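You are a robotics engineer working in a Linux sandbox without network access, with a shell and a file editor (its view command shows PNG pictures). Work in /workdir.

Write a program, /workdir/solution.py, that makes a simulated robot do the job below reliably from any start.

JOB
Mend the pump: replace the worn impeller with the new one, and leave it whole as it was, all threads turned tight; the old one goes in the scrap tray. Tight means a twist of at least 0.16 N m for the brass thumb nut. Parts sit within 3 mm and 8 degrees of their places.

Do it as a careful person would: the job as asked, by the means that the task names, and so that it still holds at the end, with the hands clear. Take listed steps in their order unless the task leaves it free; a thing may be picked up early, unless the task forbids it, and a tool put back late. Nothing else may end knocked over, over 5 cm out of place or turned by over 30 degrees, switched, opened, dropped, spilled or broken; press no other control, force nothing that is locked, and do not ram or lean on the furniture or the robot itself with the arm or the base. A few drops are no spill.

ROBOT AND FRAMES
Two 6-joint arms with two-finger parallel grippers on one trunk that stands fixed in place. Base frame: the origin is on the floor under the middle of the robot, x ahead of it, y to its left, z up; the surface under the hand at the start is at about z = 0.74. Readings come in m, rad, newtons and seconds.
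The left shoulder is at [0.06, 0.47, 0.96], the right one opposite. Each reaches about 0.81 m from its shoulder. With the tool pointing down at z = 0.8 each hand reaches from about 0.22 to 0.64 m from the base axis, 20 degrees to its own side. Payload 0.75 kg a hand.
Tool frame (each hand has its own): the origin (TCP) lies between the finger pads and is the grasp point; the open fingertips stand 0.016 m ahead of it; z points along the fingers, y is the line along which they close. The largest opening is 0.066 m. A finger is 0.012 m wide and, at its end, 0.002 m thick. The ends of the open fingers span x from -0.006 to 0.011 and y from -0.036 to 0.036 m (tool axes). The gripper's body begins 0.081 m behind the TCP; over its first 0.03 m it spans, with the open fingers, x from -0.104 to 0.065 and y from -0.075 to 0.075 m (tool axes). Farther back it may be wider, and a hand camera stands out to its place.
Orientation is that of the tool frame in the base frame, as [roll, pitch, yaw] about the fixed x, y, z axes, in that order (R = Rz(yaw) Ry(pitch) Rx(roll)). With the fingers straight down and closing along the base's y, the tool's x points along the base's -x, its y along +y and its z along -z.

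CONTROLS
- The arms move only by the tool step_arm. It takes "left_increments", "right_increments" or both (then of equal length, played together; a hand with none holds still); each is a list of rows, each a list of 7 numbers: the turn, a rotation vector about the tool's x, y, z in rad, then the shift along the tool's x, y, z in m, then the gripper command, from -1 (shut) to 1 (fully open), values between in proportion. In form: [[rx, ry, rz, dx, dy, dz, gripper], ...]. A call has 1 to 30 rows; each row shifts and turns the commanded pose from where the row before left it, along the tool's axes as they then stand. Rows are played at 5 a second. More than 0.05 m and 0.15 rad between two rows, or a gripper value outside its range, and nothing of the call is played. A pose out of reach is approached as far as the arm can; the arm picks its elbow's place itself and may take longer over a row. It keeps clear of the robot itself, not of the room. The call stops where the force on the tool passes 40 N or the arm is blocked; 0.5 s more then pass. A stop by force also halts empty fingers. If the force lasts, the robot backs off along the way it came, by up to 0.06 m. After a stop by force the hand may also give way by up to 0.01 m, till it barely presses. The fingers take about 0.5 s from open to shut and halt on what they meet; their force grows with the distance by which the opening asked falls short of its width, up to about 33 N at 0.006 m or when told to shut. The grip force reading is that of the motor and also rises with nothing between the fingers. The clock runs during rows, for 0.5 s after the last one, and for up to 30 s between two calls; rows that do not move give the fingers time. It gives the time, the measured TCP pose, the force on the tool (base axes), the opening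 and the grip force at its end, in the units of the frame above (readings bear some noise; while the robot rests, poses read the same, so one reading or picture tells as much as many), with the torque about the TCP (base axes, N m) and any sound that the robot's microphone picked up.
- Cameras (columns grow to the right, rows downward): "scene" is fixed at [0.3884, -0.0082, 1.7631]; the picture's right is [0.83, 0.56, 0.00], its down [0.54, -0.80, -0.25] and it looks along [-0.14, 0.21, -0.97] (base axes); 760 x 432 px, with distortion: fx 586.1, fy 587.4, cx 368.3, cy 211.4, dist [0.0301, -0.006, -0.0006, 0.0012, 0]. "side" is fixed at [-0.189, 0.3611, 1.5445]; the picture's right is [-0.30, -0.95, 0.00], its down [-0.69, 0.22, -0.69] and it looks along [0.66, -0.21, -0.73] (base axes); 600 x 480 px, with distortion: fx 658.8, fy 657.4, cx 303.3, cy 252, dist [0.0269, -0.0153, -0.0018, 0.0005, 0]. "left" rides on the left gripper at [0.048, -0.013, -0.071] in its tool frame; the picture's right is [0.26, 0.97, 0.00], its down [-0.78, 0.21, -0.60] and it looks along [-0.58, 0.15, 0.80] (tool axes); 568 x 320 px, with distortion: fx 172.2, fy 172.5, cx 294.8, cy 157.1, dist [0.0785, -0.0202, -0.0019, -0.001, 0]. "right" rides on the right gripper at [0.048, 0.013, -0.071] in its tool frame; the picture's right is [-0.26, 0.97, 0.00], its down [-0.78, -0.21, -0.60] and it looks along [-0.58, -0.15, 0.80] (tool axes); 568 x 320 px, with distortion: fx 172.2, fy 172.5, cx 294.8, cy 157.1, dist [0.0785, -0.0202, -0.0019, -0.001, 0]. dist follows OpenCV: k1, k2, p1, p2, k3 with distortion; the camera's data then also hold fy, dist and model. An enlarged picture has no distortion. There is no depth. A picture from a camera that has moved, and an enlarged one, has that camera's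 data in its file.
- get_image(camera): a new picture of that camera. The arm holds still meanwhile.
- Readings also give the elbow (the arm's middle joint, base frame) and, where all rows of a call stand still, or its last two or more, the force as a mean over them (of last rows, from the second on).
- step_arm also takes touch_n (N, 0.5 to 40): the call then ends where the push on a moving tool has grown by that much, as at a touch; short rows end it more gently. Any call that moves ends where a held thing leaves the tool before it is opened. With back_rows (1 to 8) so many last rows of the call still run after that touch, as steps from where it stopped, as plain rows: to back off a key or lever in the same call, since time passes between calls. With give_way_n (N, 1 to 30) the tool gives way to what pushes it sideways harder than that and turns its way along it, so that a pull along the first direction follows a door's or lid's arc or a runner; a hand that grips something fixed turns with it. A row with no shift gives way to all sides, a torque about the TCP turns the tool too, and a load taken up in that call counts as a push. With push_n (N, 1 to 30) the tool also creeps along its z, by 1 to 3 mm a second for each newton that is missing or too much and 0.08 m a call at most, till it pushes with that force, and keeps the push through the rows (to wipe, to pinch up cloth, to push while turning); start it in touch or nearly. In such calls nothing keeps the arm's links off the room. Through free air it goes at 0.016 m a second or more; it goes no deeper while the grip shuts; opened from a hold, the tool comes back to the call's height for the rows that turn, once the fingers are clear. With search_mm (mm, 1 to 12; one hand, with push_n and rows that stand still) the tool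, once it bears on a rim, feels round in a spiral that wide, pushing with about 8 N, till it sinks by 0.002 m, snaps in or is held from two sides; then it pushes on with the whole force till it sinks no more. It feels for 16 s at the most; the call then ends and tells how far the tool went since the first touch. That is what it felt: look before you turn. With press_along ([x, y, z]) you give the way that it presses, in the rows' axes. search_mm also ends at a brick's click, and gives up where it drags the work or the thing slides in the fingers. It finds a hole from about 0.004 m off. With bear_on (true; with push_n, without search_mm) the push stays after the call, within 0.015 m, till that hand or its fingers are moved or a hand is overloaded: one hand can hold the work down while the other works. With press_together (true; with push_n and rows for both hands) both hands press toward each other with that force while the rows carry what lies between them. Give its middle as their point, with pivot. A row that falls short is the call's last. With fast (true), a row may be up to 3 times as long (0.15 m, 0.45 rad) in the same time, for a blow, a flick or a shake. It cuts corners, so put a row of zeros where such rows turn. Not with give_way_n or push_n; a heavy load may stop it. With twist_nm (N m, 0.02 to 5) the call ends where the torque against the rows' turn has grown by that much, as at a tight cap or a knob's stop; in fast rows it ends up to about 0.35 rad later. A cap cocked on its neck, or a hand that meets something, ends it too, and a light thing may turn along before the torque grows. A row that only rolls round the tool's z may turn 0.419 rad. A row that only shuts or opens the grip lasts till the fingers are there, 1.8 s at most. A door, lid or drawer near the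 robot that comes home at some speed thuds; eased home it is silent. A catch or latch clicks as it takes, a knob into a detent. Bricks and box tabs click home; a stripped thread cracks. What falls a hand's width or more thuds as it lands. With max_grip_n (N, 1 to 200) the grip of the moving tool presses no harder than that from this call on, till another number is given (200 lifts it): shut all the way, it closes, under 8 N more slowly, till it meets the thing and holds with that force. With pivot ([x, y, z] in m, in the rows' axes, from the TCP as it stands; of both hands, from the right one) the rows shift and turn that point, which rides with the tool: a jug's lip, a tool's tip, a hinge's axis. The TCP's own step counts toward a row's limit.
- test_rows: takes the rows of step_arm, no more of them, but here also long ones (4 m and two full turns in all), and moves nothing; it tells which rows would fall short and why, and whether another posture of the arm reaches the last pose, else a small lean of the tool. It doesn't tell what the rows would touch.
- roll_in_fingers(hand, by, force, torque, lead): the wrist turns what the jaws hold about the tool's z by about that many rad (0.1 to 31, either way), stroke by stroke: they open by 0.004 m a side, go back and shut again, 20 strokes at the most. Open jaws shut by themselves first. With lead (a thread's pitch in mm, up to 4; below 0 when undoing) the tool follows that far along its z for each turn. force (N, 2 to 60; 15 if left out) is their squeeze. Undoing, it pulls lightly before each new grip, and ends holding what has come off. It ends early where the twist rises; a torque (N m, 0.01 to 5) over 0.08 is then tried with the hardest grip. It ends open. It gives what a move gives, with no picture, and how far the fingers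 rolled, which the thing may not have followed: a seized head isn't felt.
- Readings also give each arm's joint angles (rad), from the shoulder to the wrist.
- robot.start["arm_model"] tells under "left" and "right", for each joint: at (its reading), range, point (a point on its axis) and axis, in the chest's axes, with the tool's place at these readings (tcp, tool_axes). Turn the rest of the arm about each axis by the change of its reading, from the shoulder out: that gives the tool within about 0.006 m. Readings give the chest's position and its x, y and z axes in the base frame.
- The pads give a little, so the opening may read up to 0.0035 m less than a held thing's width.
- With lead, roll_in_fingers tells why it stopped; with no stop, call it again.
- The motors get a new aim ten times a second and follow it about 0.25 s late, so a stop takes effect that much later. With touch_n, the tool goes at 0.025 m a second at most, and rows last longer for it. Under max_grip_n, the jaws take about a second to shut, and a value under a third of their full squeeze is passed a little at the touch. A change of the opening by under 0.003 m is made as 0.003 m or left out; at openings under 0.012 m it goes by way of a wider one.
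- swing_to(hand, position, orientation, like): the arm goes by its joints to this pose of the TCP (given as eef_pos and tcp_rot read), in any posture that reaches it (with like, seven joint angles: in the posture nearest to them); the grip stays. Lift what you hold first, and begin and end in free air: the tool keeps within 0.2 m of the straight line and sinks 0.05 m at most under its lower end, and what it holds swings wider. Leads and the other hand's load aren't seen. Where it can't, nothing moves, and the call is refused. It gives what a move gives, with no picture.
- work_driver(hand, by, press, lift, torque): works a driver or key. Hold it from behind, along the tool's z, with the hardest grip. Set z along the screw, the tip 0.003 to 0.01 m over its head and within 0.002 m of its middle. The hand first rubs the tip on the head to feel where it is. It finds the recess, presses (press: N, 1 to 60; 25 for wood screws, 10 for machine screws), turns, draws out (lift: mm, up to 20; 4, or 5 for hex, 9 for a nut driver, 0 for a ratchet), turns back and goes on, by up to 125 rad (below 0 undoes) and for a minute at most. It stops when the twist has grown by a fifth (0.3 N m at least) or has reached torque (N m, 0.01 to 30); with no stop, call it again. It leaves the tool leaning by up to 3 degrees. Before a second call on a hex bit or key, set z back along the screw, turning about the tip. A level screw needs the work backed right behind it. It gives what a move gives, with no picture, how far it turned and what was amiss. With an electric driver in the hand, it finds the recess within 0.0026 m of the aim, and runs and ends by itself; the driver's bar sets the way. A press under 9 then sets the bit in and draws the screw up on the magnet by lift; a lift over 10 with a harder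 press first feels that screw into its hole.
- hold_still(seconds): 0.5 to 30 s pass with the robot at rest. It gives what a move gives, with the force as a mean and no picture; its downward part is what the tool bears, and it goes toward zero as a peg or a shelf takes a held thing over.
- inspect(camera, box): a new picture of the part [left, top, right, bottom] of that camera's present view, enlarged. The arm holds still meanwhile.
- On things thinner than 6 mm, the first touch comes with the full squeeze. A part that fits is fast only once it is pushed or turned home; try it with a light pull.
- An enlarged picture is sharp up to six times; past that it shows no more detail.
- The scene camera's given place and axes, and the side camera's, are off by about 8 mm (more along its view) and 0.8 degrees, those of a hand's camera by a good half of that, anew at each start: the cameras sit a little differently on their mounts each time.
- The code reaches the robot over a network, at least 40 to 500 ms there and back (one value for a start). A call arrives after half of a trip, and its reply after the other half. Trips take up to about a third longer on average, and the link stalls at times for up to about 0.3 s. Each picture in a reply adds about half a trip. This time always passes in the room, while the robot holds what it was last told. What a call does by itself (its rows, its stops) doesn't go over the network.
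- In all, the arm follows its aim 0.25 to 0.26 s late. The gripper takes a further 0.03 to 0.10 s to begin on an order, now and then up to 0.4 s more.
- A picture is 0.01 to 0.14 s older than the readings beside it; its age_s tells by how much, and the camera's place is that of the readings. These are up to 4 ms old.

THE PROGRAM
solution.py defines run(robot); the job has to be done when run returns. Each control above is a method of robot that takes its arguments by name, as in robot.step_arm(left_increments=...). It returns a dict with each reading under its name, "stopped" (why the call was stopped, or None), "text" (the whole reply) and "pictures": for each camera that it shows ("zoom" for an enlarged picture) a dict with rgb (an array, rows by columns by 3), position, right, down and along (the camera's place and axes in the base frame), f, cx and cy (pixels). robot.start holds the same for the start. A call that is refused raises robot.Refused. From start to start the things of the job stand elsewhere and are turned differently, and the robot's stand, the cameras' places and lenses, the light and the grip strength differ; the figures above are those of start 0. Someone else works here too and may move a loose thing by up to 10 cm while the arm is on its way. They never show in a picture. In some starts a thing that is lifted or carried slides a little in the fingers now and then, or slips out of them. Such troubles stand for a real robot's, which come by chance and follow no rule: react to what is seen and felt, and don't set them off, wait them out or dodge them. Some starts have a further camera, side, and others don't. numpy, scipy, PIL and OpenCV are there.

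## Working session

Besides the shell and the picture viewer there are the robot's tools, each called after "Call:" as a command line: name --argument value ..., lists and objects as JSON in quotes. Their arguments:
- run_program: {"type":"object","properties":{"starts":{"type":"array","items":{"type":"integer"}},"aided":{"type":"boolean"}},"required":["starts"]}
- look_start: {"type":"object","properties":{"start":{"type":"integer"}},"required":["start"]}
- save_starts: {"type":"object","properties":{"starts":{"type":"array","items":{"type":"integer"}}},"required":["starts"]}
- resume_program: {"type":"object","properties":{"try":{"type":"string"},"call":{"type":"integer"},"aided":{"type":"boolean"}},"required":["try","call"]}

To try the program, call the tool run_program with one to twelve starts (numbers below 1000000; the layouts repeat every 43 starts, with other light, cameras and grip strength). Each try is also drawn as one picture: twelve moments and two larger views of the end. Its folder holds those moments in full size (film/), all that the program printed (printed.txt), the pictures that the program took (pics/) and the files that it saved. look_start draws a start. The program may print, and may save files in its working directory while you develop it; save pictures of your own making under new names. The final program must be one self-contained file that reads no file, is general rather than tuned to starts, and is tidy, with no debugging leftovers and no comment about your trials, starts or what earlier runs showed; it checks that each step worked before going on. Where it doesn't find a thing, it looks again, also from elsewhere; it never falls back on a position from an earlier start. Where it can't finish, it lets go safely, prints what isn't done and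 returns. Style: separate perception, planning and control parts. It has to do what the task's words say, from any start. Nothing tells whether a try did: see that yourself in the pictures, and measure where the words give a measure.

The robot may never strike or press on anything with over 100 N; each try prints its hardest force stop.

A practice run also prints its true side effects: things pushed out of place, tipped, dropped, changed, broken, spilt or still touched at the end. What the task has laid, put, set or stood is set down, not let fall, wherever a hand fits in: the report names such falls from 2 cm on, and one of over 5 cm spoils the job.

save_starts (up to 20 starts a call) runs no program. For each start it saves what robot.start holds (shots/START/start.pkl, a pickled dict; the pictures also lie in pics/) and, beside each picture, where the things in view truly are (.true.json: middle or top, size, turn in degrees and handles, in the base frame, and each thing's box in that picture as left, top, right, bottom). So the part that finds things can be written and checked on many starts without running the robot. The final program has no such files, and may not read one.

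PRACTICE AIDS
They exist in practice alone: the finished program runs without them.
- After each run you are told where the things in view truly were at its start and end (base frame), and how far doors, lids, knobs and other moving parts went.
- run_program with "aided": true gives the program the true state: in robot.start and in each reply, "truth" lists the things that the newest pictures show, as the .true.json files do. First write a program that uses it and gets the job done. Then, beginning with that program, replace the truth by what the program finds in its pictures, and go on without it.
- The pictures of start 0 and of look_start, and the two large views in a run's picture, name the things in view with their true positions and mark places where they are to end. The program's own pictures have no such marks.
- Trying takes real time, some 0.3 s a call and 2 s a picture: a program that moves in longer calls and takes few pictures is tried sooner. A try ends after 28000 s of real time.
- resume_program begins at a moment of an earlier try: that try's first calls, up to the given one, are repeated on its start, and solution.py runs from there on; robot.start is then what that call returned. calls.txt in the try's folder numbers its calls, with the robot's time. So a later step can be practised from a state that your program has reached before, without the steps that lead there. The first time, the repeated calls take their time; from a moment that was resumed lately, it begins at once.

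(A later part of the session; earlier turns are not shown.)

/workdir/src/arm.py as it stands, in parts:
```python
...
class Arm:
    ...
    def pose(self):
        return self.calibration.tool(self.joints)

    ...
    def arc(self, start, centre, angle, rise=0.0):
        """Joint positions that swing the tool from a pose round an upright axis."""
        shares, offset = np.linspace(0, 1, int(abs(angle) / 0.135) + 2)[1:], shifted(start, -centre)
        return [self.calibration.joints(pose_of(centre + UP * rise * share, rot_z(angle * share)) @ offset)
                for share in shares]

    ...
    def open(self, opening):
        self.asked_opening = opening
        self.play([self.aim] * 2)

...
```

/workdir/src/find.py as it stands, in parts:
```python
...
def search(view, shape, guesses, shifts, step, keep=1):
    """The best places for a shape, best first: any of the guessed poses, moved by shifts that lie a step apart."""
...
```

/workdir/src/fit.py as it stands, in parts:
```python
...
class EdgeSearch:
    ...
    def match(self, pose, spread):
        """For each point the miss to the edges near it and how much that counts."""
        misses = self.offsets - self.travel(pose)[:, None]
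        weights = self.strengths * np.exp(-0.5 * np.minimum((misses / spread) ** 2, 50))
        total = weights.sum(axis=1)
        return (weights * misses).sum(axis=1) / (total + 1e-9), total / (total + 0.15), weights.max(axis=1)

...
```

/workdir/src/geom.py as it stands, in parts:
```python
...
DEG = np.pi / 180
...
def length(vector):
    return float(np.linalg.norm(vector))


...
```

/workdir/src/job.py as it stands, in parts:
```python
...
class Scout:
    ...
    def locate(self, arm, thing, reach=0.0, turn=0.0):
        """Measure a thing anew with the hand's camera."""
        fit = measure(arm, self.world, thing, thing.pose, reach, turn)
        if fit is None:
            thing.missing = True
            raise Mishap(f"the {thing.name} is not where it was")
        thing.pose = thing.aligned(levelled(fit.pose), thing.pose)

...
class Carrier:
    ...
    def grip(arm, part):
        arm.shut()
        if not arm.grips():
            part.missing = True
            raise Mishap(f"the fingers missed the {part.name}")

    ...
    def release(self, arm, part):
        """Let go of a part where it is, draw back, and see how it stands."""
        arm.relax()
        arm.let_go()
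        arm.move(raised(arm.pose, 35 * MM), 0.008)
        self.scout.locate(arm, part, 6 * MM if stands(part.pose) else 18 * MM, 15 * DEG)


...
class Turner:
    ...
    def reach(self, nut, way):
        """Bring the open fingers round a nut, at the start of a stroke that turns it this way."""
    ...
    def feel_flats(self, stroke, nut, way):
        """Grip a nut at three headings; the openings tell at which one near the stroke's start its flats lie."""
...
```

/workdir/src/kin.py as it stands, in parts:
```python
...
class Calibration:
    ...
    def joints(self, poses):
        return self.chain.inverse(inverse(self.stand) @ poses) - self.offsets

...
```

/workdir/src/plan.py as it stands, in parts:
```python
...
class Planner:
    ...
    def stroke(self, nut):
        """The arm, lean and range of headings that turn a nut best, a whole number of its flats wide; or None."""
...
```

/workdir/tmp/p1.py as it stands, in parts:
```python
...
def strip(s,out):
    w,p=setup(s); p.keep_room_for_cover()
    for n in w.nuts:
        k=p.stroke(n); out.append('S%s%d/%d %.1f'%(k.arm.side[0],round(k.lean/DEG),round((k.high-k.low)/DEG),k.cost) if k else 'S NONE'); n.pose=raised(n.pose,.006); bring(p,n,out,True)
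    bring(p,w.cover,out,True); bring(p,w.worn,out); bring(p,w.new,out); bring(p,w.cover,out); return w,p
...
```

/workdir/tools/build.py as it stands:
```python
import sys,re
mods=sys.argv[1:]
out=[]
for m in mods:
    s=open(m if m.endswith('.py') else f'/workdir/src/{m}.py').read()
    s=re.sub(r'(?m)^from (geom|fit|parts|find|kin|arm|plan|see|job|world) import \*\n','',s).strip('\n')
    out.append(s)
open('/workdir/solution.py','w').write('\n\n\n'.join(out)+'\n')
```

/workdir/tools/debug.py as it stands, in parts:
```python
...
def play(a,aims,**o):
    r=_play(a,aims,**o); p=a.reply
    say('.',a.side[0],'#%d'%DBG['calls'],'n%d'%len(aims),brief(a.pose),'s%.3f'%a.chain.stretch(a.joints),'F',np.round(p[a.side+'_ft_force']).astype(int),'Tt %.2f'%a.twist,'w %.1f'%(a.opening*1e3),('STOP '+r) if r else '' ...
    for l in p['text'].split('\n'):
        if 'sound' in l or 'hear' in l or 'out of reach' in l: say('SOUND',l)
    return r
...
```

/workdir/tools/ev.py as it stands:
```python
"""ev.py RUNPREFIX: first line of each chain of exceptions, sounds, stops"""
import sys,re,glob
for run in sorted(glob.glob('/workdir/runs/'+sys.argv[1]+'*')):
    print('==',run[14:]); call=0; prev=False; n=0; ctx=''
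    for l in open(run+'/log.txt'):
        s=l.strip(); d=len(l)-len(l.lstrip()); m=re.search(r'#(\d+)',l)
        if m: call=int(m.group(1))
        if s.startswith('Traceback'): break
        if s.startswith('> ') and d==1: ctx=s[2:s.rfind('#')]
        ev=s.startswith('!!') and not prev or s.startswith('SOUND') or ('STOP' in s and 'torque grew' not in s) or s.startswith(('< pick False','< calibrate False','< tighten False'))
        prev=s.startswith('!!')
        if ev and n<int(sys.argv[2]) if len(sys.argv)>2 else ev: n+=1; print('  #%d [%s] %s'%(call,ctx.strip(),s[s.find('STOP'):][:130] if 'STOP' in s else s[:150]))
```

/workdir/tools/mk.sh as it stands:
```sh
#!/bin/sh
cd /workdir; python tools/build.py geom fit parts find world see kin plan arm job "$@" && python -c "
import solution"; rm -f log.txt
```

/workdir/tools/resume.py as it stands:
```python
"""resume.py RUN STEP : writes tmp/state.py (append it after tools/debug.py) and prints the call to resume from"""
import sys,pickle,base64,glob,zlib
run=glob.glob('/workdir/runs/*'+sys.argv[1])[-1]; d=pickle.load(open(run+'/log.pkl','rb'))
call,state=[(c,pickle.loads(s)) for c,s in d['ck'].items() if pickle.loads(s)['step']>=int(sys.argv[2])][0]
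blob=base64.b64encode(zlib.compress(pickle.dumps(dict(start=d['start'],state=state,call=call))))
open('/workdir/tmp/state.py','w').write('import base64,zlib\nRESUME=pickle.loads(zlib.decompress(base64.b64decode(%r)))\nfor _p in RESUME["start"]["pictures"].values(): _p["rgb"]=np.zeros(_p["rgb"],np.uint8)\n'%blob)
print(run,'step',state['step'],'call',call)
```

```bash
cd /workdir; python tools/ev.py 027 12 | cut -c1-190; cat > tools/tight2.py <<'E'
"""tight2.py PREFIX: per nut: true turn after run_down's stop, and the peak twists read in the two tightenings"""
import sys,re,glob,numpy as np
allx=[]
for run in sorted(glob.glob('/workdir/runs/'+sys.argv[1]+'*')):
    yaw={}; cur=None; res={}; pos=None; step=''; nut=None; seq=[]; tight=False
    for l in open(run+'/log.txt'):
        s=l.strip(); d=len(l)-len(l.lstrip())
        if s.startswith('truth brass'):
            m=re.match(r'truth .* \((.*), (.*), (.*)\) (\S+)',s); p=np.array([float(m.group(k)) for k in (1,2,3)])
            if abs(p[2]-.868)<.0021:
                key=next((k for k in yaw if np.hypot(*(np.array(k)-p[:2]))<.01),tuple(p[:2])); yaw[key]=float(m.group(4))
        if s.startswith('STEP'):
            if nut and pos is not None:
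                key=min(yaw,key=lambda k:np.hypot(*(np.array(k)-pos))) if yaw else None
                res.setdefault(nut,[]).append((step,yaw.get(key),max([(a+b)/2 for a,b in zip(seq,seq[1:])] or [0])))
            m=re.match(r'STEP \d+ (screw on|tighten|retighten) the (\w+) nut',s); nut=m and m.group(2); step=m and m.group(1); seq=[]
        m=re.match(r'fit \d+ nut .*\[(\S+) (\S+) ',s)
        if m: pos=np.array([float(m.group(1)),float(m.group(2))])/1e3
        m=re.search(r'Tt (\S+) w (\S+)',s)
        if m and float(m.group(2))<26: seq.append(float(m.group(1)))
    out=[]
    for n,v in res.items():
        if len(v)<3: continue
        ts=[int((a[1]-b[1]+180)%360-180) if a[1] is not None else 0 for a,b in zip(v,v[1:])]
        out.append('%s %3d+%2d %.2f %.2f'%(n[0],*ts[:2],v[1][2],v[2][2])); allx.append((sum(ts),max(v[1][2],v[2][2])))
    print('%-12s'%run[14:],' | '.join(out))
print(np.percentile(allx,[0,5,50,95,100],axis=0).T)
E
python tools/tight2.py '02[67]'
```

```text
== 027_start16
== 027_start19
  #998 [bring  left nut] !! locate Mishap the left nut is not where it was
== 027_start22
== 027_start23
  #697 [pick  new impeller Carry(1.607 left [-0.3 1.1 34.8 y-75 t155.0] 0.0176 True None)] !! locate Mishap the new impeller is not where it was
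== 027_start24
== 027_start25
  #1002 [bring  right nut] STOP stopped in row 5 (left hand): the held thing left the tool; the commanded pose is now the measured one
  #1002 [bring  right nut] !! travel Mishap the right nut left the fingers
  #1065 [bring  right nut] STOP stopped in row 6 (left hand): the held thing left the tool; the commanded pose is now the measured one
  #1065 [bring  right nut] SOUND heard: thud
  #1065 [bring  right nut] !! travel Mishap the right nut left the fingers
== 027_start26
== 027_start27
  #142 [unscrew  far nut] STOP stopped in row 5 (right hand): the arm was blocked (hand on something outside); the commanded pose is now the measured one
  #142 [unscrew  far nut] !! swing_open Mishap stopped in row 5 (right hand): the arm was blocked (hand on something outside); the commanded pose is now the measured one
== 027_start28
== 027_start30
  #866 [bring  left nut] !! locate Mishap the left nut is not where it was
== 027_start32
== 027_start33
  #421 [bring  left nut True] STOP stopped in row 4 (left hand): the held thing left the tool; the commanded pose is now the measured one
  #421 [bring  left nut True] !! pick Mishap the left nut left the fingers
026_start0   f   1+ 2 0.46 0.51 | l  10+ 1 0.39 0.39 | r   3+ 1 0.39 0.45
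026_start11  f -156+175 0.36 0.37 | l   4+ 1 0.42 0.40 | r   1+ 1 0.39 0.44
026_start12  f  13+ 1 0.39 0.38 | l   2+86 0.41 0.42 | r   6+ 2 0.36 0.38
026_start13  f -68+ 6 0.42 0.40 | l -87+ 6 0.40 0.41 | r   6+ 2 0.41 0.44
026_start15  f   9+ 2 0.42 0.35 | l   8+ 3 0.41 0.46 | r   0+ 1 0.43 0.43
026_start2   f  12+-92 0.38 0.41 | l   4+ 2 0.39 0.44 | r   3+ 3 0.38 0.46
026_start21  f -59+11 0.34 0.33 | l   7+ 2 0.41 0.42 | r  11+ 1 0.41 0.40
026_start29  f -12+27 0.37 0.42 | l  11+ 2 0.37 0.44 | r   9+123 0.39 0.47
026_start4   f  30+ 1 0.36 0.35 | l   5+ 4 0.39 0.43 | r  10+ 3 0.42 0.39
026_start43  f   8+ 2 0.43 0.43 | l   3+ 4 0.38 0.48 | r   6+ 3 0.40 0.42
026_start5   f   7+-6 0.35 0.34 | l  12+ 2 0.41 0.46 | r  10+ 3 0.37 0.38
026_start8   f   6+ 1 0.39 0.40 | l   2+ 0 0.44 0.40 | r   2+ 2 0.46 0.41
027_start16  f -17+37 0.34 0.39 | l   6+ 1 0.41 0.39 | r   7+ 2 0.39 0.39
027_start19  f   1+-22 0.38 0.39 | l   1+ 1 0.40 0.41 | r  10+ 4 0.36 0.41
027_start22  f   2+ 2 0.38 0.37 | l 119+ 6 0.42 0.43 | r   6+ 1 0.39 0.40
027_start23  f  54+55 0.40 0.36 | l   3+ 1 0.41 0.41 | r   6+ 1 0.41 0.42
027_start24  f   4+ 1 0.43 0.42 | l  12+ 1 0.40 0.43 | r   7+ 1 0.41 0.39
027_start25  f   6+ 1 0.39 0.41 | l   3+ 1 0.41 0.41 | r   4+ 1 0.41 0.39
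027_start26  f 155+ 1 0.40 0.38 | l   8+ 1 0.41 0.43 | r  10+ 3 0.36 0.36
027_start27  f 121+ 3 0.32 0.40 | l   8+ 2 0.37 0.41 | r   2+ 2 0.40 0.41
027_start28  f   7+ 2 0.42 0.44 | l   4+ 3 0.43 0.42 | r   4+ 2 0.42 0.40
027_start30  f   3+ 3 0.43 0.44 | l  15+ 1 0.43 0.44 | r   6+ 2 0.41 0.42
027_start32  f  14+ 0 0.37 0.38 | l  93+-85 0.42 0.40 | r   2+ 0 0.41 0.40
027_start33  f  17+ 1 0.37 0.36 | l   9+ 2 0.42 0.42 | r  18+ 0 0.39 0.43
[[-81.      -33.15      8.      115.75    156.     ]
 [  0.34      0.36775   0.42      0.4595    0.505  ]]
```

```bash
cd /workdir; grep STEP runs/026_start4/log.txt | tail -9; python tools/resume.py 026_start4 20; cat > tmp/edit.py <<'E'
def probe(job,nut):
    T=job.turner; stroke=T.reach(nut,1); arm=stroke.arm; begin=T.feel_flats(stroke,nut,1); job.scout.locate(arm,nut); job.carrier.grip(arm,nut)
    start,lead=arm.pose,arm.aim-arm.joints; row=[]
    def note():
        c=[t for t in arm.reply.get('truth') or [] if 'nut' in t['name'] and length(np.array(t['centre'][:2])-nut.pose[:2,3])<.03]
        row.append('%s:%.2f'%(int(c[0]['yaw']) if c else '?',arm.twist/np.cos(stroke.lean)))
    note()
    for a in list(np.arange(1,22)*0.04)+list(np.arange(20,-10,-1)*0.04):
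        arm.play([(arm.arc(start,nut.pose[:3,3],a)[-1] if abs(a)>1e-6 else arm.calibration.joints(start))+lead]*3); note()
        if arm.twist>.55: break
    print(nut.name,arm.side,'lean %.0f'%(stroke.lean/DEG),' '.join(row)); job.carrier.release(arm,nut)
DBG['edit']=lambda job,steps:[('probe',partial(probe,job,nut)) for nut in job.world.nuts]
E
tools/mk.sh tools/debug.py tmp/state.py tmp/edit.py; tail -3 runs/026_start4/calls.txt; sed -n 1850,1856p runs/026_start4/calls.txt | cut -c1-150
```

```text
STEP 13 screw on the right nut #1458
STEP 14 tighten the far nut #1595
STEP 15 tighten the left nut #1645
STEP 16 tighten the right nut #1686
STEP 17 retighten the far nut #1734
STEP 18 retighten the left nut #1770
STEP 19 retighten the right nut #1814
STEP 20 check the tray #1871
STEP 21 take the hands clear #1882
/workdir/runs/026_start4 step 20 call 1871
1880 3328.4 s inspect
1881 3328.9 s inspect
1882 3329.3 s inspect
1850 3286.7 s step_arm
1851 3288.1 s step_arm
1852 3289.3 s step_arm
1853 3290.4 s step_arm
1854 3291.4 s step_arm
1855 3292.6 s step_arm
1856 3293.5 s step_arm
```

Call:
resume_program --try "026_start4" --call 1871 --aided true

```text
start 4: the program ran to its end; ended at 3689 s after 281 calls; force stops 0; side effects: none; picture: runs/028_start4/film.png
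truly, at the start (base frame, m): new impeller middle [0.28, 0.141, 0.754], turned 60.0 degrees; black pump cover middle [0.374, 0.0, 0.872], turned -90.0 degrees; brass thumb nut middle [0.431, 0.0, 0.868], turned -90.0 degrees; brass thumb nut middle [0.357, 0.047, 0.868], turned -90.0 degrees; brass thumb nut middle [0.357, -0.047, 0.868], turned -90.0 degrees; worn impeller middle [0.379, 0.0, 0.861], turned -90.0 degrees; pump scrap top [0.389, -0.3, 0.744], turned -90.0 degrees; scrap tray middle [0.389, -0.3, 0.757], turned -90.0 degrees; spa pump leaflet middle [0.704, -0.12, 0.873], turned -93.0 degrees
truly, at the end (base frame, m): new impeller middle [0.379, 0.0, 0.861], turned 90.0 degrees; black pump cover middle [0.374, -0.001, 0.872], turned -90.0 degrees; brass thumb nut middle [0.431, 0.0, 0.868], turned 108.0 degrees; brass thumb nut middle [0.357, 0.047, 0.868], turned -144.0 degrees; brass thumb nut middle [0.357, -0.047, 0.868], turned 165.0 degrees; worn impeller middle [0.391, -0.299, 0.758], turned -106.0 degrees; pump scrap top [0.389, -0.3, 0.744], turned -90.0 degrees; scrap tray middle [0.389, -0.3, 0.757], turned -90.0 degrees; spa pump leaflet middle [0.704, -0.12, 0.873], turned -93.0 degrees
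far nut right lean 25 110:-0.00 111:-0.29 112:-0.33 114:-0.36 117:-0.21 119:-0.21 121:-0.23 123:-0.18 126:-0.25 128:-0.10 131:-0.16 133:-0.08 136:-0.14 138:-0.17 140:-0.09 143:-0.10 145:-0.09 147:-0.10 150:-0.07 153:0.07 155:-0.12 157:-0.07 156:0.08 153:0.00 151:0.02 148:-0.05 146:-0.08 144:-0.09 142:0.08 140:-0.04 138:0.07 136:0.12 134:0.17 131:-0.00 129:0.19 127:0.10 125:0.23 123:0.18 121:0.22 119:0.28 118:0.33 115:0.36 114:0.32 112:0.48 111:0.42 110:0.46 109:0.41 109:0.46 109:0.43 108:0.35 108:0.38 108:0.37
left nut left lean 0 -138:-0.01 -138:-0.31 -136:-0.35 -133:-0.26 -131:-0.25 -128:-0.25 -126:-0.22 -124:-0.24 -121:-0.17 -119:-0.14 -117:-0.14 -114:-0.12 -112:-0.09 -110:-0.08 -108:-0.12 -105:-0.11 -103:-0.03 -100:-0.06 -98:-0.07 -96:-0.07 -93:-0.07 -91:-0.08 -92:0.07 -95:0.05 -97:0.08 -99:0.06 -101:0.06 -104:0.08 -106:0.10 -108:0.10 -110:0.10 -113:0.09 -115:0.13 -117:0.16 -119:0.16 -122:0.15 -124:0.20 -126:0.19 -128:0.23 -129:0.30 -131:0.31 -133:0.28 -135:0.35 -136:0.41 -138:0.46 -140:0.52 -141:0.52 -142:0.51 -143:0.45 -143:0.39 -143:0.39 -144:0.39
right nut right lean 0 169:-0.03 169:-0.35 172:-0.33 174:-0.28 177:-0.24 179:-0.22 -178:-0.22 -176:-0.13 -174:-0.14 -171:-0.17 -169:-0.13 -167:-0.08 -164:-0.09 -162:-0.09 -160:-0.11 -157:-0.09 -155:-0.06 -153:-0.07 -150:-0.04 -148:-0.04 -146:-0.06 -143:-0.05 -145:-0.01 -147:0.06 -150:0.07 -152:0.09 -154:0.06 -156:0.10 -158:0.09 -160:0.10 -163:0.07 -165:0.09 -167:0.13 -170:0.13 -171:0.14 -174:0.15 -176:0.17 -178:0.22 -180:0.21 179:0.28 177:0.34 175:0.35 173:0.32 172:0.42 170:0.42 168:0.51 166:0.50 165:0.56
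The pump is mended, and the worn impeller lies in the scrap tray.
calls 2152 cpu 5
```

```bash
cd /workdir; python tools/lg.py 027_start27 60 175 -v | grep -v "n[23] \[" | cut -c1-175 | head -90
```

```text
   . r #61 n51 [359.8 -76.4 985.3 y45 t162.6] s0.486 F [ -7 -11  -2] Tt 0.01 w 65.8
  > sight_pump  right 0.045 #61
   fit 21 pump sup 0.78 n 1910 m 0.74  [424.4 1.4 846.2 y-2 t3.3] moved [-3.4 -0.9  2.2  2.3  2.4 -1.3]
  < sight_pump True
  > travel  right [381.1 -55.6 947.0 y45 t162.0] 0.03 #62
   . r #63 n8 [381.6 -56.4 945.7 y45 t162.2] s0.496 F [ -8 -10   0] Tt 0.05 w 65.8
  > sight_pump  right 0.025 #63
   fit 22 pump sup 0.80 n 1761 m 0.74  [431.0 -5.1 844.2 y-0 t0.2] moved [-0.5  0.1  0.2 -0.1  0.2  0.1]
  < sight_pump True
  > travel  right [403.0 -111.7 903.4 y75 t135.0] 0.03 #64
   . r #66 n42 [402.0 -110.8 903.8 y75 t134.8] s0.389 F [ 0 -2  5] Tt -0.01 w 65.8
  > sight_pump  right 0.025 #66
   fit 23 pump sup 0.77 n 1760 m 0.71  [430.8 -3.7 844.8 y-0 t0.4] moved [-0.7 -0.6  0.8  0.2 -0.3  0.2]
  < sight_pump True
  > travel  right [336.0 -60.3 903.4 y30 t135.0] 0.03 #67
   . r #69 n50 [335.5 -60.4 903.7 y30 t135.0] s0.382 F [ 6  9 -6] Tt -0.06 w 65.8
  > sight_pump  right 0.025 #69
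   fit 24 pump sup 0.76 n 1567 m 0.68  [431.7 -5.1 844.2 y-0 t0.1] moved [ 0.1  0.   0.2 -0.1  0.   0. ]
  < sight_pump True
  > travel  right [486.7 -100.7 903.4 y120 t135.0] 0.03 #70
   . r #73 n84 [487.6 -100.1 900.4 y120 t135.3] s0.564 F [3 0 4] Tt -0.04 w 65.8
  > sight_pump  right 0.025 #73
   fit 25 pump sup 0.80 n 1483 m 0.71  [431.9 -5.5 843.8 y-1 t0.1] moved [ 0.4 -0.3 -0.2 -0.  -0.1 -0.1]
  < sight_pump True
  > travel  right [325.0 23.4 903.4 y-15 t135.0] 0.03 #74
   . r #77 n64 [323.9 23.3 901.9 y-15 t134.8] s0.552 F [0 3 4] Tt -0.01 w 65.8
  > sight_pump  right 0.025 #77
   fit 26 pump sup 0.76 n 1581 m 0.69  [431.2 -5.0 844.1 y-0 t0.0] moved [-0.4  0.2  0.1  0.  -0.   0.1]
  < sight_pump True
  > travel  right [381.7 -91.5 919.9 y60 t144.0] 0.03 #78
   . r #81 n69 [381.1 -91.0 920.7 y60 t143.8] s0.402 F [ 0 -2  5] Tt 0.02 w 65.8
  > sight_pump  right 0.025 #81
   fit 27 pump sup 0.79 n 1841 m 0.74  [431.5 -5.2 844.0 y-0 t0.1] moved [ 0.  -0.1  0.  -0.   0.   0. ]
  < sight_pump True
 < calibrate True 5s
< calibrate_arms None 9s
STEP 2 choose a place for the cover #82
> carry  cover True #82
< carry Carry(7.963 left [-0.8 0.8 57.8 y-45 t155.0] 0.0315 False [455.5 306.9 740.0 y45 t0.0])
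STEP 3 take off the far nut #82
> take_off  far nut #82
 > unscrew  far nut #82
  > reach  far nut 1 #82
   > stroke  far nut #82
   < stroke Stroke(12.8 right 0.4363 0.2618 1.047)
   > travel  right [482.4 -5.9 936.8 y15 t155.0] #83
    . r #85 n48 [483.8 -6.6 934.5 y15 t155.2] s0.582 F [-16 -20  -4] Tt 0.06 w 32.8
   > locate  right far nut 0.006 #85
    fit 28 nut sup 0.73 n 185 m 0.72  [483.3 -5.4 852.4 y-0 t0.2] moved [-0.2  0.1  0.4 -0.2  0.  -0. ]
   > come_down  right far nut [-1.1 -0.3 39.8 y15 t155.0] #86
    . r #87 n4 [482.0 -7.3 902.0 y15 t155.2] s0.572 F [6 7 4] Tt 0.01 w 32.8
    . r #91 n6 [483.7 -6.6 893.7 y15 t154.9] s0.571 F [3 2 5] Tt 0.05 w 32.8
    > locate  right far nut #94
     fit 29 nut sup 0.75 n 149 m 0.64  [482.7 -5.5 852.7 y-0 t0.2] moved [-0.5 -0.1  0.3 -0.2  0.  -0. ]
  < reach Stroke(12.8 right 0.4363 0.2618 1.047)
  > feel_flats  Stroke(12.8 right 0.4363 0.2618 1.047) far nut 1 #98
   > swing_open Stroke(12.8 right 0.4363 0.2618 1.047) far nut 0.2618 0.5236 #99
    . r #102 n4 [483.8 -6.9 895.3 y30 t154.9] s0.560 F [16 20 -2] Tt -0.01 w 33.1
   > swing_open Stroke(12.8 right 0.4363 0.2618 1.047) far nut 0.5236 0.7854 #106
    . r #109 n4 [482.3 -6.1 894.0 y45 t154.7] s0.555 F [15 19 -2] Tt 0.03 w 32.2
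   > swing_open Stroke(12.8 right 0.4363 0.2618 1.047) far nut 0.7854 0.38 #119
    . r #122 n6 [480.7 -6.0 893.9 y22 t154.9] s0.564 F [-13 -16  -1] Tt 0.01 w 33.0
  < feel_flats 0.38
  . r #133 n7 [482.9 -6.4 893.0 y60 t155.5] s0.559 F [-5 -4  1] Tt 0.08 w 21.5
  > swing_open Stroke(12.8 right 0.4363 0.2618 1.047) far nut 1.047 0.2618 #133
   . r #136 n8 [482.3 -6.1 892.7 y15 t155.0] s0.570 F [-14 -18  -1] Tt -0.05 w 32.5
  . r #139 n8 [482.2 -7.1 889.3 y60 t155.2] s0.556 F [-14 -12   0] Tt -0.01 w 21.5
  > swing_open Stroke(12.8 right 0.4363 0.2618 1.047) far nut 1.047 0.2618 #139
   . r #142 n8 [484.4 -11.8 890.6 y52 t155.9] s0.555 F [15 12  5] Tt 0.32 w 31.9 STOP stopped in row 5 (right hand): the arm was blocked (hand on something outside); the comma
   !! swing_open Mishap stopped in row 5 (right hand): the arm was blocked (hand on something outside); the commanded pose is now the measured one
  !! unscrew Mishap stopped in row 5 (right hand): the arm was blocked (hand on something outside); the commanded pose is now the measured one
 !! take_off Mishap stopped in row 5 (right hand): the arm was blocked (hand on something outside); the commanded pose is now the measured one
> back_off  #142
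 . r #145 n6 [483.5 -13.1 916.1 y52 t155.9] s0.560 F [ 2  0 -7] Tt -0.01 w 32.5
> take_off  far nut #145
 > unscrew  far nut #145
  > reach  far nut 1 #145
   > stroke  far nut #145
   < stroke Stroke(12.95 right 0.4363 0.5236 1.309)
   > travel  right [481.7 -6.1 937.8 y30 t155.0] #146
    . r #147 n10 [480.9 -5.4 939.7 y30 t154.9] s0.571 F [-14 -17  -3] Tt 0.02 w 32.5
   > locate  right far nut 0.006 #147
    fit 30 nut sup 0.73 n 184 m 0.72  [482.7 -5.6 852.7 y-0 t0.2] moved [-0.1 -0.1 -0.3 -0.2  0.1 -0. ]
   > come_down  right far nut [-1.0 -0.6 39.8 y30 t155.0] #148
    . r #149 n4 [481.0 -6.5 909.8 y30 t155.1] s0.563 F [1 2 4] Tt 0.08 w 32.5
    . r #151 n6 [481.1 -5.9 891.5 y30 t155.3] s0.560 F [1 2 5] Tt -0.01 w 32.5
    > locate  right far nut #152
     fit 31 nut sup 0.74 n 185 m 0.71  [483.0 -5.8 852.5 y-0 t0.2] moved [ 0.3 -0.2 -0.1 -0.2 -0.  -0. ]
  < reach Stroke(12.95 right 0.4363 0.5236 1.309)
  > feel_flats  Stroke(12.95 right 0.4363 0.5236 1.309) far nut 1 #153
```

```bash
cd /workdir; python tools/lg.py 027_start25 995 1180 -d4 | grep -v "fit .* sup 0.[0-4]" | cut -c1-150 | head -120
```

```text
    > locate  left right nut #996
   truth brass thumb nu (0.547, 0.367, 0.768) 7.0 0
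   truth brass thumb nu (0.546, 0.367, 0.791) 7.0 1
   fit 189 nut sup 0.59 n 124 m 0.53  [536.4 364.6 775.0 y105 t0.6] moved [-0.3 -0.1 -0.   0.3  0.3 -0. ]
   fit 190 nut sup 0.59 n 124 m 0.53  [536.4 364.6 775.0 y105 t0.6] moved [-0.3 -0.1 -0.   0.3  0.3 -0. ]
  < pick True
  > deliver  Carry(0.02671 left [0.9 -3.4 37.8 y-75 t180.0] 0.0216 True None) #1001
   > landing  left  #1001
   < landing [345.9 101.0 858.0 y-30 t0.0]
   > slide_on  left [345.9 101.0 858.0 y-30 t0.0] #1001
    > travel  left [345.0 97.3 926.7 y-105 t179.7] #1001
     . l #1002 n38 [539.8 367.0 893.0 y30 t179.6] s0.522 F [ 3 -1  1] Tt -0.01 w 0.0 STOP stopped in row 5 (left hand): the held thing left the tool; 
     !! travel Mishap the right nut left the fingers
    !! slide_on Mishap the right nut left the fingers
   !! deliver Mishap the right nut left the fingers
  !! bring Mishap the right nut left the fingers
 !! screw_on Mishap the right nut left the fingers
> back_off  #1002
> find  right nut #1005
 > stow  #1005
  > travel  left [276.7 508.2 1060.0 y10 t180.0] #1005
 > seek scene  right nut [0.536 0.365 0.74 ] 0.15 #1007
  fit 191 nut sup 0.54 n 190 m 0.54  [456.4 445.0 737.7 y0 t0.5] moved [-0.2  0.2 -2.3  0.3  0.4  0. ]
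  fit 194 nut sup 0.69 n 230 m 0.69  [462.1 453.3 773.2 y0 t179.2] moved [-0.6 -0.5  0.2  0.7 -0.4  0. ]
 < seek 0.69 [462.1 453.3 773.2 y0 t179.2] 12s
< find None 13s
> screw_on  right nut #1011
 > bring  right nut #1011
  > righting  right nut #1011
  < righting Carry(19.41 left [-4.5 7.7 16.8 y-60 t35.8] 0.0216 False None)
  > pick  right nut Carry(19.41 left [-4.5 7.7 16.8 y-60 t35.8] 0.0216 False None) #1011
   > travel  left [466.6 461.2 801.5 y60 t145.0] #1012
   > locate  left right nut 0.018 3.142 #1014
    fit 206 nut sup 0.58 n 204 m 0.58  [463.1 454.0 774.3 y0 t179.8] moved [-0.6  0.5  1.2  0.1  0.2  0. ]
   > come_down  left right nut [-4.5 7.7 16.8 y-60 t35.8] #1015
    > locate  left right nut #1019
   truth brass thumb nu (0.471, 0.455, 0.767) 47.0 180
   truth brass thumb nu (0.471, 0.456, 0.792) 47.0 180
   truth brass thumb nu (0.431, 0.15, 0.868) -166.0 0
   truth brass thumb nu (0.357, 0.197, 0.868) -168.0 0
   fit 208 nut sup 0.59 n 163 m 0.56  [462.4 454.8 811.7 y-0 t178.4] moved [ 0.4 -0.1  0.4 -0.7  0.4  0. ]
   fit 209 nut sup 0.59 n 162 m 0.56  [462.3 454.8 811.4 y-8 t178.5] moved [ 0.6  0.4  3.4 -0.6  0.3  0. ]
  < pick True
  > deliver  Carry(19.41 left [-4.5 7.7 16.8 y-60 t35.8] 0.0216 False None) #1026
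   > put_by  left #1026
    fit 210 nut sup 0.60 n 164 m 0.57  [462.3 454.9 812.0 y-0 t178.4] moved [ 0.   0.   0.1  0.1  0.  -0. ]
    fit 211 nut sup 0.60 n 163 m 0.57  [462.3 454.9 811.9 y-0 t178.5] moved [-0.1 -0.3  2.   0.2 -0.  -0. ]
    > any_spot  left #1027
    < any_spot [504.0 331.8 757.1 y30 t99.8]
    > set_down  left [504.0 331.8 757.1 y30 t99.8] #1027
  > righting  right nut #1041
  < righting Carry(11.74 left [-3.0 5.0 36.2 y-59 t129.0] 0.0216 False None)
  > pick  right nut Carry(11.74 left [-3.0 5.0 36.2 y-59 t129.0] 0.0216 False None) #1041
   > travel  left [507.9 368.3 802.7 y87 t140.0] #1042
   > locate  left right nut 0.018 3.142 #1044
    fit 219 nut sup 0.52 n 164 m 0.48  [536.8 352.7 749.9 y177 t70.5] moved [-1.3 -0.2  2.6 -0.8  7.5 -4.2]
    fit 220 nut sup 0.76 n 222 m 0.76  [506.3 333.8 752.4 y87 t89.9] moved [1.1 0.2 0.5 0.1 0.  2.8]
    fit 221 nut sup 0.54 n 202 m 0.54  [507.8 362.0 771.6 y-0 t174.7] moved [-0.6  0.  -1.8 -5.2 -1.1 -0. ]
   > come_down  left right nut [-3.0 5.0 36.2 y-59 t129.0] #1045
    > locate  left right nut #1058
   truth brass thumb nu (0.515, 0.352, 0.762) -3.0 90
   truth brass thumb nu (0.431, 0.15, 0.868) -166.0 0
   truth brass thumb nu (0.357, 0.197, 0.868) -168.0 0
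   truth brass thumb nu (0.514, 0.352, 0.785) -3.0 90
   fit 223 nut sup 0.79 n 162 m 0.67  [503.5 333.9 785.9 y147 t89.6] moved [ 0.2  0.   0.   0.  -0.   0.2]
   fit 224 nut sup 0.78 n 161 m 0.67  [503.4 333.9 785.9 y154 t89.5] moved [ 0.2  0.   0.   0.1 -0.   0.2]
  < pick True 3s
  > deliver  Carry(11.74 left [-3.0 5.0 36.2 y-59 t129.0] 0.0216 False None) #1063
   > put_by  left #1063
    fit 225 nut sup 0.78 n 162 m 0.67  [503.3 333.9 786.1 y147 t89.6] moved [-0. -0. -0. -0.  0. -0.]
    fit 226 nut sup 0.78 n 161 m 0.67  [503.3 333.8 786.0 y139 t89.6] moved [-0. -0. -0. -0.  0. -0.]
    > any_spot  left #1064
    < any_spot [376.0 -4.0 740.0 y60 t0.0]
    > set_down  left [376.0 -4.0 740.0 y60 t0.0] #1064
      . l #1065 n70 [503.6 370.1 906.2 y87 t141.1] s0.478 F [-2 -1  0] Tt 0.02 w 0.0 STOP stopped in row 6 (left hand): the held thing left the tool; 
      SOUND heard: thud
      !! travel Mishap the right nut left the fingers
     !! set_down Mishap the right nut left the fingers
    !! put_by Mishap the right nut left the fingers
   !! deliver Mishap the right nut left the fingers
  !! bring Mishap the right nut left the fingers
 !! screw_on Mishap the right nut left the fingers
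> back_off  #1065
> find  right nut #1068
 > stow  #1068
  > travel  left [276.7 508.2 1060.0 y10 t180.0] #1068
 > seek scene  right nut [0.502 0.334 0.74 ] 0.15 #1070
  fit 228 nut sup 0.73 n 229 m 0.73  [517.8 438.6 746.9 y92 t77.3] moved [-2.2  0.2 -0.   0.6  1.2 -5.2]
  fit 229 nut sup 0.73 n 228 m 0.73  [516.0 436.2 751.8 y90 t77.6] moved [ 0.9 -0.3  0.2 12.3 -1.3  6.1]
 < seek 0.73 [516.0 436.2 751.8 y90 t77.6] 14s
< find None 15s
> screw_on  right nut #1074
 > bring  right nut #1074
  > righting  right nut #1074
  < righting Carry(4.919 left [-4.4 -0.1 36.9 y1 t137.4] 0.0216 False None)
  > pick  right nut Carry(4.919 left [-4.4 -0.1 36.9 y1 t137.4] 0.0216 False None) #1074
   > travel  left [515.9 471.3 809.0 y90 t145.0] #1075
   > locate  left right nut 0.018 3.142 #1077
    fit 240 nut sup 0.77 n 217 m 0.77  [518.9 439.3 748.0 y92 t77.6] moved [-3.2  0.  -3.9  0.3  1.2 -5.3]
    fit 241 nut sup 0.53 n 187 m 0.53  [519.4 440.7 755.8 y91 t90.4] moved [-1.3  0.3 -0.8 -0.4 -0.1 -4.6]
    fit 242 nut sup 0.50 n 231 m 0.50  [517.7 465.3 776.3 y-0 t175.1] moved [-1.2  1.  -1.7 -0.9 -4.9 -0. ]
   > come_down  left right nut [-4.4 -0.1 36.9 y1 t137.4] #1078
    > locate  left right nut #1085
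   truth brass thumb nu (0.526, 0.457, 0.76) -5.0 78
   truth brass thumb nu (0.526, 0.457, 0.784) -4.0 78
   fit 244 nut sup 0.76 n 159 m 0.66  [516.7 439.2 782.3 y90 t77.6] moved [ 0.2 -0.1  0.2 -0.  -0.   0.2]
   fit 245 nut sup 0.76 n 161 m 0.66  [516.7 439.2 782.3 y82 t77.5] moved [ 0.2 -0.1  0.2  0.1 -0.1  0.2]
  < pick True
  > deliver  Carry(4.919 left [-4.4 -0.1 36.9 y1 t137.4] 0.0216 False None) #1090
   > put_by  left #1090
    fit 246 nut sup 0.76 n 159 m 0.66  [517.0 439.3 782.6 y90 t77.6] moved [-0.  -0.  -0.  -0.1  0.  -0. ]
    fit 247 nut sup 0.76 n 159 m 0.66  [517.0 439.3 782.6 y90 t77.6] moved [-0.  -0.  -0.  -0.1  0.  -0. ]
    > any_spot  left #1091
    < any_spot [536.0 156.0 740.0 y-90 t0.0]
    > set_down  left [536.0 156.0 740.0 y-90 t0.0] #1091
  > carry  right nut False #1105
  < carry Carry(0.8174 left [0.4 0.6 39.4 y60 t165.0] 0.0216 True None)
  > pick  right nut Carry(0.8174 left [0.4 0.6 39.4 y60 t165.0] 0.0216 True None) #1105
   > travel  left [538.5 154.7 824.8 y-30 t165.0] #1106
   > locate  left right nut 0.018 3.142 #1108
```

```bash
cd /workdir; python tools/lg.py 027_start33 415 450 -d4 -t | grep -v "fit .* sup 0.[0-4]" | cut -c1-150 | head -36; for r in 025_start13 025_start8 025_start1; do echo $r; grep -n -B7 -A12 -m1 "left the tool\|did not come" runs/$r/log.txt | grep "truth\|\. [lr] " | cut -c1-130; done; grep -n -B7 -A12 -m1 "did not come" runs/026_start21/log.txt | grep "truth\|\. [lr] " | cut -c1-130
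```

```text
    > locate  left left nut #417
   truth brass thumb nu (0.407, 0.147, 0.875) -98.0 0
   truth brass thumb nu (0.407, 0.053, 0.868) -90.0 0
   truth brass thumb nu (0.296, 0.074, 0.756) 126.0 0
   truth brass thumb nu (0.407, 0.147, 0.885) -98.0 0
   truth brass thumb nu (0.407, 0.147, 0.874) -84.0 0
   truth brass thumb nu (0.407, 0.053, 0.868) -90.0 0
   . l #421 n6 [422.8 160.3 930.5 y-60 t175.5] s0.493 F [0 0 0] Tt -0.01 w 0.0 STOP stopped in row 4 (left hand): the held thing left the tool; the co
   !! pick Mishap the left nut left the fingers
  !! bring Mishap the left nut left the fingers
 !! take_off Mishap the left nut left the fingers
> back_off  #421
 truth brass thumb nu (0.296, 0.074, 0.756) 126.0 0
> find  left nut #424
 > travel  left [401.8 161.9 947.5 y0 t180.0] 0.025 #424
 fit 52 nut sup 0.70 n 177 m 0.70  [422.9 161.8 858.3 y-0 t0.2] moved [ 0.1 -0.  -0.2 -0.1 -0.2 -0. ]
> take_off  left nut #426
 > unscrew  left nut #426
  > reach  left nut 1 #426
   > stroke  left nut #426
   < stroke Stroke(2.615 left 0.1745 2.618 8.116)
   > travel  left [421.4 162.7 942.3 y150 t170.0] #427
   > locate  left left nut 0.006 #429
    fit 53 nut sup 0.71 n 172 m 0.71  [423.1 162.3 857.9 y-0 t0.4] moved [ 0.3  0.4 -0.4  0.  -0.4 -0. ]
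   > come_down  left left nut [-1.4 0.8 39.0 y150 t170.0] #430
    > locate  left left nut #434
  < reach Stroke(2.615 left 0.1745 2.618 8.116)
  > feel_flats  Stroke(2.615 left 0.1745 2.618 8.116) left nut 1 #435
   truth brass thumb nu (0.407, 0.147, 0.875) -85.0 0
    truth brass thumb nu (0.407, 0.147, 0.874) -85.0 0
    truth brass thumb nu (0.407, 0.053, 0.868) -90.0 0
    truth brass thumb nu (0.296, 0.074, 0.756) 126.0 0
   truth brass thumb nu (0.407, 0.147, 0.875) -85.0 0
    truth brass thumb nu (0.407, 0.147, 0.874) -85.0 0
    truth brass thumb nu (0.407, 0.053, 0.868) -90.0 0
025_start13
813-   truth brass thumb nu (0.407, 0.103, 0.875) -100.0 0
814-   . l #505 n2 [410.6 97.1 896.4 y-90 t9.8] s0.503 F [ 2 -1  1] Tt -0.04 w 22.8 
815-   truth brass thumb nu (0.294, 0.077, 0.756) -173.0 0
816-   truth brass thumb nu (0.404, 0.103, 0.886) -100.0 1
817-   . l #506 n6 [407.7 97.0 907.5 y-90 t9.5] s0.505 F [ 0  0 -7] Tt 0.01 w 22.4 
818-   truth brass thumb nu (0.295, 0.156, 0.756) -159.0 0
819-   truth brass thumb nu (0.407, 0.103, 0.874) -127.0 0
820:   . l #507 n5 [410.4 97.0 933.7 y-90 t9.8] s0.513 F [ 6 -5  4] Tt 0.01 w 0.0 STOP stopped in row 5 (left hand): the held thin
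823-   truth brass thumb nu (0.294, 0.077, 0.756) -173.0 0
824-   . l #508 n2 [410.7 96.9 933.5 y-90 t9.8] s0.513 F [ 6 -6  2] Tt 0.02 w 35.0 
825-   . l #509 n6 [409.0 97.8 955.8 y-90 t9.5] s0.521 F [-1  2 -8] Tt -0.05 w 35.0 
829-      . l #511 n44 [258.0 378.3 1065.1 y-25 t1.0] s0.373 F [ 8 -5  5] Tt -0.05 w 35.0 
025_start8
1218-    . l #688 n2 [321.4 7.6 778.1 y-75 t5.0] s0.509 F [  6 -11  -1] Tt 0.05 w 32.3 
1221-   truth brass thumb nu (0.309, 0.011, 0.757) 172.0 0
1222-   . l #690 n2 [321.1 8.1 778.1 y-75 t4.9] s0.509 F [ 0  0 -1] Tt -0.01 w 21.5 
1223-   truth brass thumb nu (0.305, 0.008, 0.756) 172.0 0
1224-   truth brass thumb nu (0.261, 0.074, 0.756) -96.0 0
1225:   . l #691 n6 [322.7 6.4 793.1 y-75 t5.4] s0.510 F [ 3 -4  1] Tt -0.06 w 0.0 STOP stopped in row 6 (left hand): the held thi
1226-   truth brass thumb nu (0.484, 0.302, 0.756) -53.0 0
1227-   . l #692 n2 [322.7 6.4 793.0 y-75 t5.4] s0.510 F [ 2 -4  1] Tt -0.03 w 0.0 
1228-   . l #693 n2 [322.6 6.5 792.9 y-75 t5.4] s0.510 F [ 3 -4  1] Tt -0.03 w 33.0 
1234-    . l #694 n2 [322.5 6.6 792.8 y-75 t5.4] s0.510 F [ 2 -4  0] Tt -0.06 w 33.0 
1236-     . l #695 n24 [315.5 12.7 818.7 y165 t0.6] s0.524 F [-6  8  2] Tt 0.02 w 33.0 
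025_start1
951-   . r #545 n2 [371.2 157.1 882.2 y61 t45.2] s0.554 F [-3 -4  0] Tt 0.08 w 17.6 
952-   truth worn impeller (0.379, 0.15, 0.863) -90.0 0
953-   . r #546 n6 [371.1 156.6 884.9 y61 t44.8] s0.555 F [  5  10 -12] Tt 0.12 w 17.4 
954-   truth worn impeller (0.379, 0.15, 0.865) -90.0 0
955-   . r #547 n2 [371.4 156.8 886.4 y61 t44.8] s0.556 F [ 6 11  0] Tt -0.05 w 17.4 
956-   truth worn impeller (0.379, 0.15, 0.861) -90.0 0
957-   . r #548 n2 [370.9 156.3 885.5 y61 t44.7] s0.555 F [-1 -6 -1] Tt -0.03 w 28.6 
962-   . r #549 n2 [370.9 156.4 885.7 y61 t44.7] s0.556 F [-2 -4 -1] Tt 0.02 w 28.6 
964-    . r #550 n8 [371.0 156.8 927.9 y61 t45.1] s0.562 F [ 2  1 -6] Tt -0.05 w 28.6 
969-    . r #552 n4 [370.7 158.5 895.5 y61 t44.7] s0.558 F [1 3 4] Tt -0.03 w 28.6 
970-    . r #553 n3 [370.9 155.9 900.4 y60 t44.8] s0.557 F [10 23 -2] Tt -0.10 w 28.6 
2867-     . r #1575 n3 [338.8 -33.0 891.7 y60 t170.4] s0.502 F [ 9 12 -2] Tt -0.04 w 32.2 
2868-     . r #1576 n3 [339.4 -32.2 892.7 y60 t169.9] s0.501 F [ 8 13 -1] Tt -0.06 w 32.2 
2869-     . r #1577 n2 [339.5 -32.0 892.8 y60 t169.8] s0.501 F [-1 -2 -2] Tt 0.04 w 32.2 
2872-    . r #1579 n2 [339.2 -31.9 892.9 y60 t169.8] s0.501 F [-2 -2  0] Tt 0.01 w 22.9 
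2873-    . r #1580 n6 [338.6 -32.7 894.7 y60 t170.3] s0.502 F [  0   0 -17] Tt -0.07 w 22.9 
2879- . r #1581 n2 [338.7 -32.6 894.7 y60 t170.1] s0.501 F [ 8 12  5] Tt -0.04 w 22.9 
2880- . r #1582 n2 [338.7 -32.6 894.8 y60 t170.1] s0.501 F [-1 -1 -2] Tt 0.04 w 32.9 
2881- . r #1583 n6 [338.9 -34.2 925.0 y60 t170.2] s0.509 F [ 0 -1 -7] Tt -0.01 w 32.9 
2884-  . r #1584 n15 [307.3 -42.9 944.6 y15 t170.8] s0.504 F [ 4  6 -4] Tt 0.07 w 32.9 
```

```bash
cd /workdir; python tools/lg.py 026_start21 1500 1640 -t | grep -v "fit .* sup 0.[0-4]" | grep -v "truth" | cut -c1-150 | head -70
```

```text
  < feel_flats 1.292
  > release  right far nut #1518
   > locate  right far nut 0.006 #1521
    fit 212 nut sup 0.75 n 193  [412.7 14.3 853.5 y0 t0.2] moved [-0.9 -0.8  0.8 -0.2  0.   0. ]
 < tighten True
STEP 15 tighten the left nut #1522
> make_tight  left nut #1522
 > tighten  left nut #1522
  > reach  left nut -1 #1522
   > stroke  left nut #1522
   < stroke Stroke(2.575 left 0 2.618 8.116)
   > travel  left [338.5 64.2 936.0 y105 t180.0] #1523
    > stow  #1523
     > travel  right [276.7 -508.2 1060.0 y-10 t180.0] #1523
   > locate  left left nut 0.006 #1529
    fit 213 nut sup 0.64 n 154  [338.8 60.7 851.7 y0 t0.1] moved [-0.6 -0.1 -1.4  0.1 -0.   0. ]
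   > come_down  left left nut [-0.9 3.4 37.8 y105 t180.0] #1530
    > locate  left left nut #1536
     fit 214 nut sup 0.55 n 157  [338.8 60.9 852.0 y0 t0.1] moved [-0.   0.2  0.3  0.1 -0.   0. ]
  < reach Stroke(2.575 left 0 2.618 8.116)
  > feel_flats  Stroke(2.575 left 0 2.618 8.116) left nut -1 #1537
  < feel_flats 7.837
  > release  left left nut #1559
   > locate  left left nut 0.006 #1562
    fit 215 nut sup 0.62 n 155  [338.4 61.4 851.7 y-0 t0.1] moved [-0.4  0.5 -0.3 -0.   0.1 -0. ]
 < tighten True
STEP 16 tighten the right nut #1563
> make_tight  right nut #1563
 > screw_on  right nut #1563
  > bring  right nut #1563
   > carry  right nut False #1563
   < carry Carry(0.1651 right [0.8 1.4 39.0 y60 t170.0] 0.0216 True None)
   > pick  right nut Carry(0.1651 right [0.8 1.4 39.0 y60 t170.0] 0.0216 True None) #1563
    > travel  right [337.9 -33.9 934.6 y60 t170.0] #1564
     > stow  #1564
      > travel  left [276.7 508.2 1060.0 y10 t180.0] #1564
    > locate  right right nut 0.018 3.142 #1569
     fit 216 nut sup 0.79 n 178  [338.5 -33.8 853.0 y0 t0.2] moved [-1.5 -1.5  2.4 -0.   0.2  0. ]
    > come_down  right right nut [0.8 1.4 39.0 y60 t170.0] #1570
     > locate  right right nut #1577
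      fit 217 nut sup 0.68 n 191  [338.4 -33.2 852.8 y0 t0.2] moved [-0.2  0.6 -0.1 -0.1 -0.1  0. ]
    !! pick Mishap the right nut did not come along
   !! bring Mishap the right nut did not come along
  !! screw_on Mishap the right nut did not come along
 !! make_tight Mishap the right nut did not come along
> back_off  #1580
> find  right nut #1583
 > travel  right [308.8 -41.0 943.4 y15 t171.0] 0.025 #1583
 fit 218 nut sup 0.72 n 195  [338.2 -34.2 852.9 y0 t0.3] moved [-3.1 -1.4  3.4  0.1  0.3  0.1]
> make_tight  right nut #1585
 > tighten  right nut #1585
  > reach  right nut -1 #1585
   > stroke  right nut #1585
   < stroke Stroke(3.102 right 0 4.451 9.948)
   > travel  right [335.2 -35.9 935.7 y-150 t180.0] #1586
   > locate  right right nut 0.006 #1588
    fit 219 nut sup 0.69 n 153  [336.7 -33.7 851.3 y-0 t0.0] moved [-0.1  0.5 -1.6  0.   0.  -0. ]
   > come_down  right right nut [-3.0 -1.7 37.8 y-150 t180.0] #1589
    > locate  right right nut #1593
     fit 220 nut sup 0.62 n 156  [336.9 -34.3 852.0 y0 t0.1] moved [ 0.2 -0.6  0.7 -0.1  0.   0. ]
  < reach Stroke(3.102 right 0 4.451 9.948)
  > feel_flats  Stroke(3.102 right 0 4.451 9.948) right nut -1 #1600
  < feel_flats 9.397
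  > release  right right nut #1624
   > locate  right right nut 0.006 #1627
    fit 221 nut sup 0.67 n 155  [337.6 -33.1 851.6 y0 t0.3] moved [ 0.7 -0.3 -0.4  0.  -0.3  0. ]
 < tighten True
STEP 17 retighten the far nut #1628
> make_tight  far nut #1628
 > tighten  far nut #1628
```

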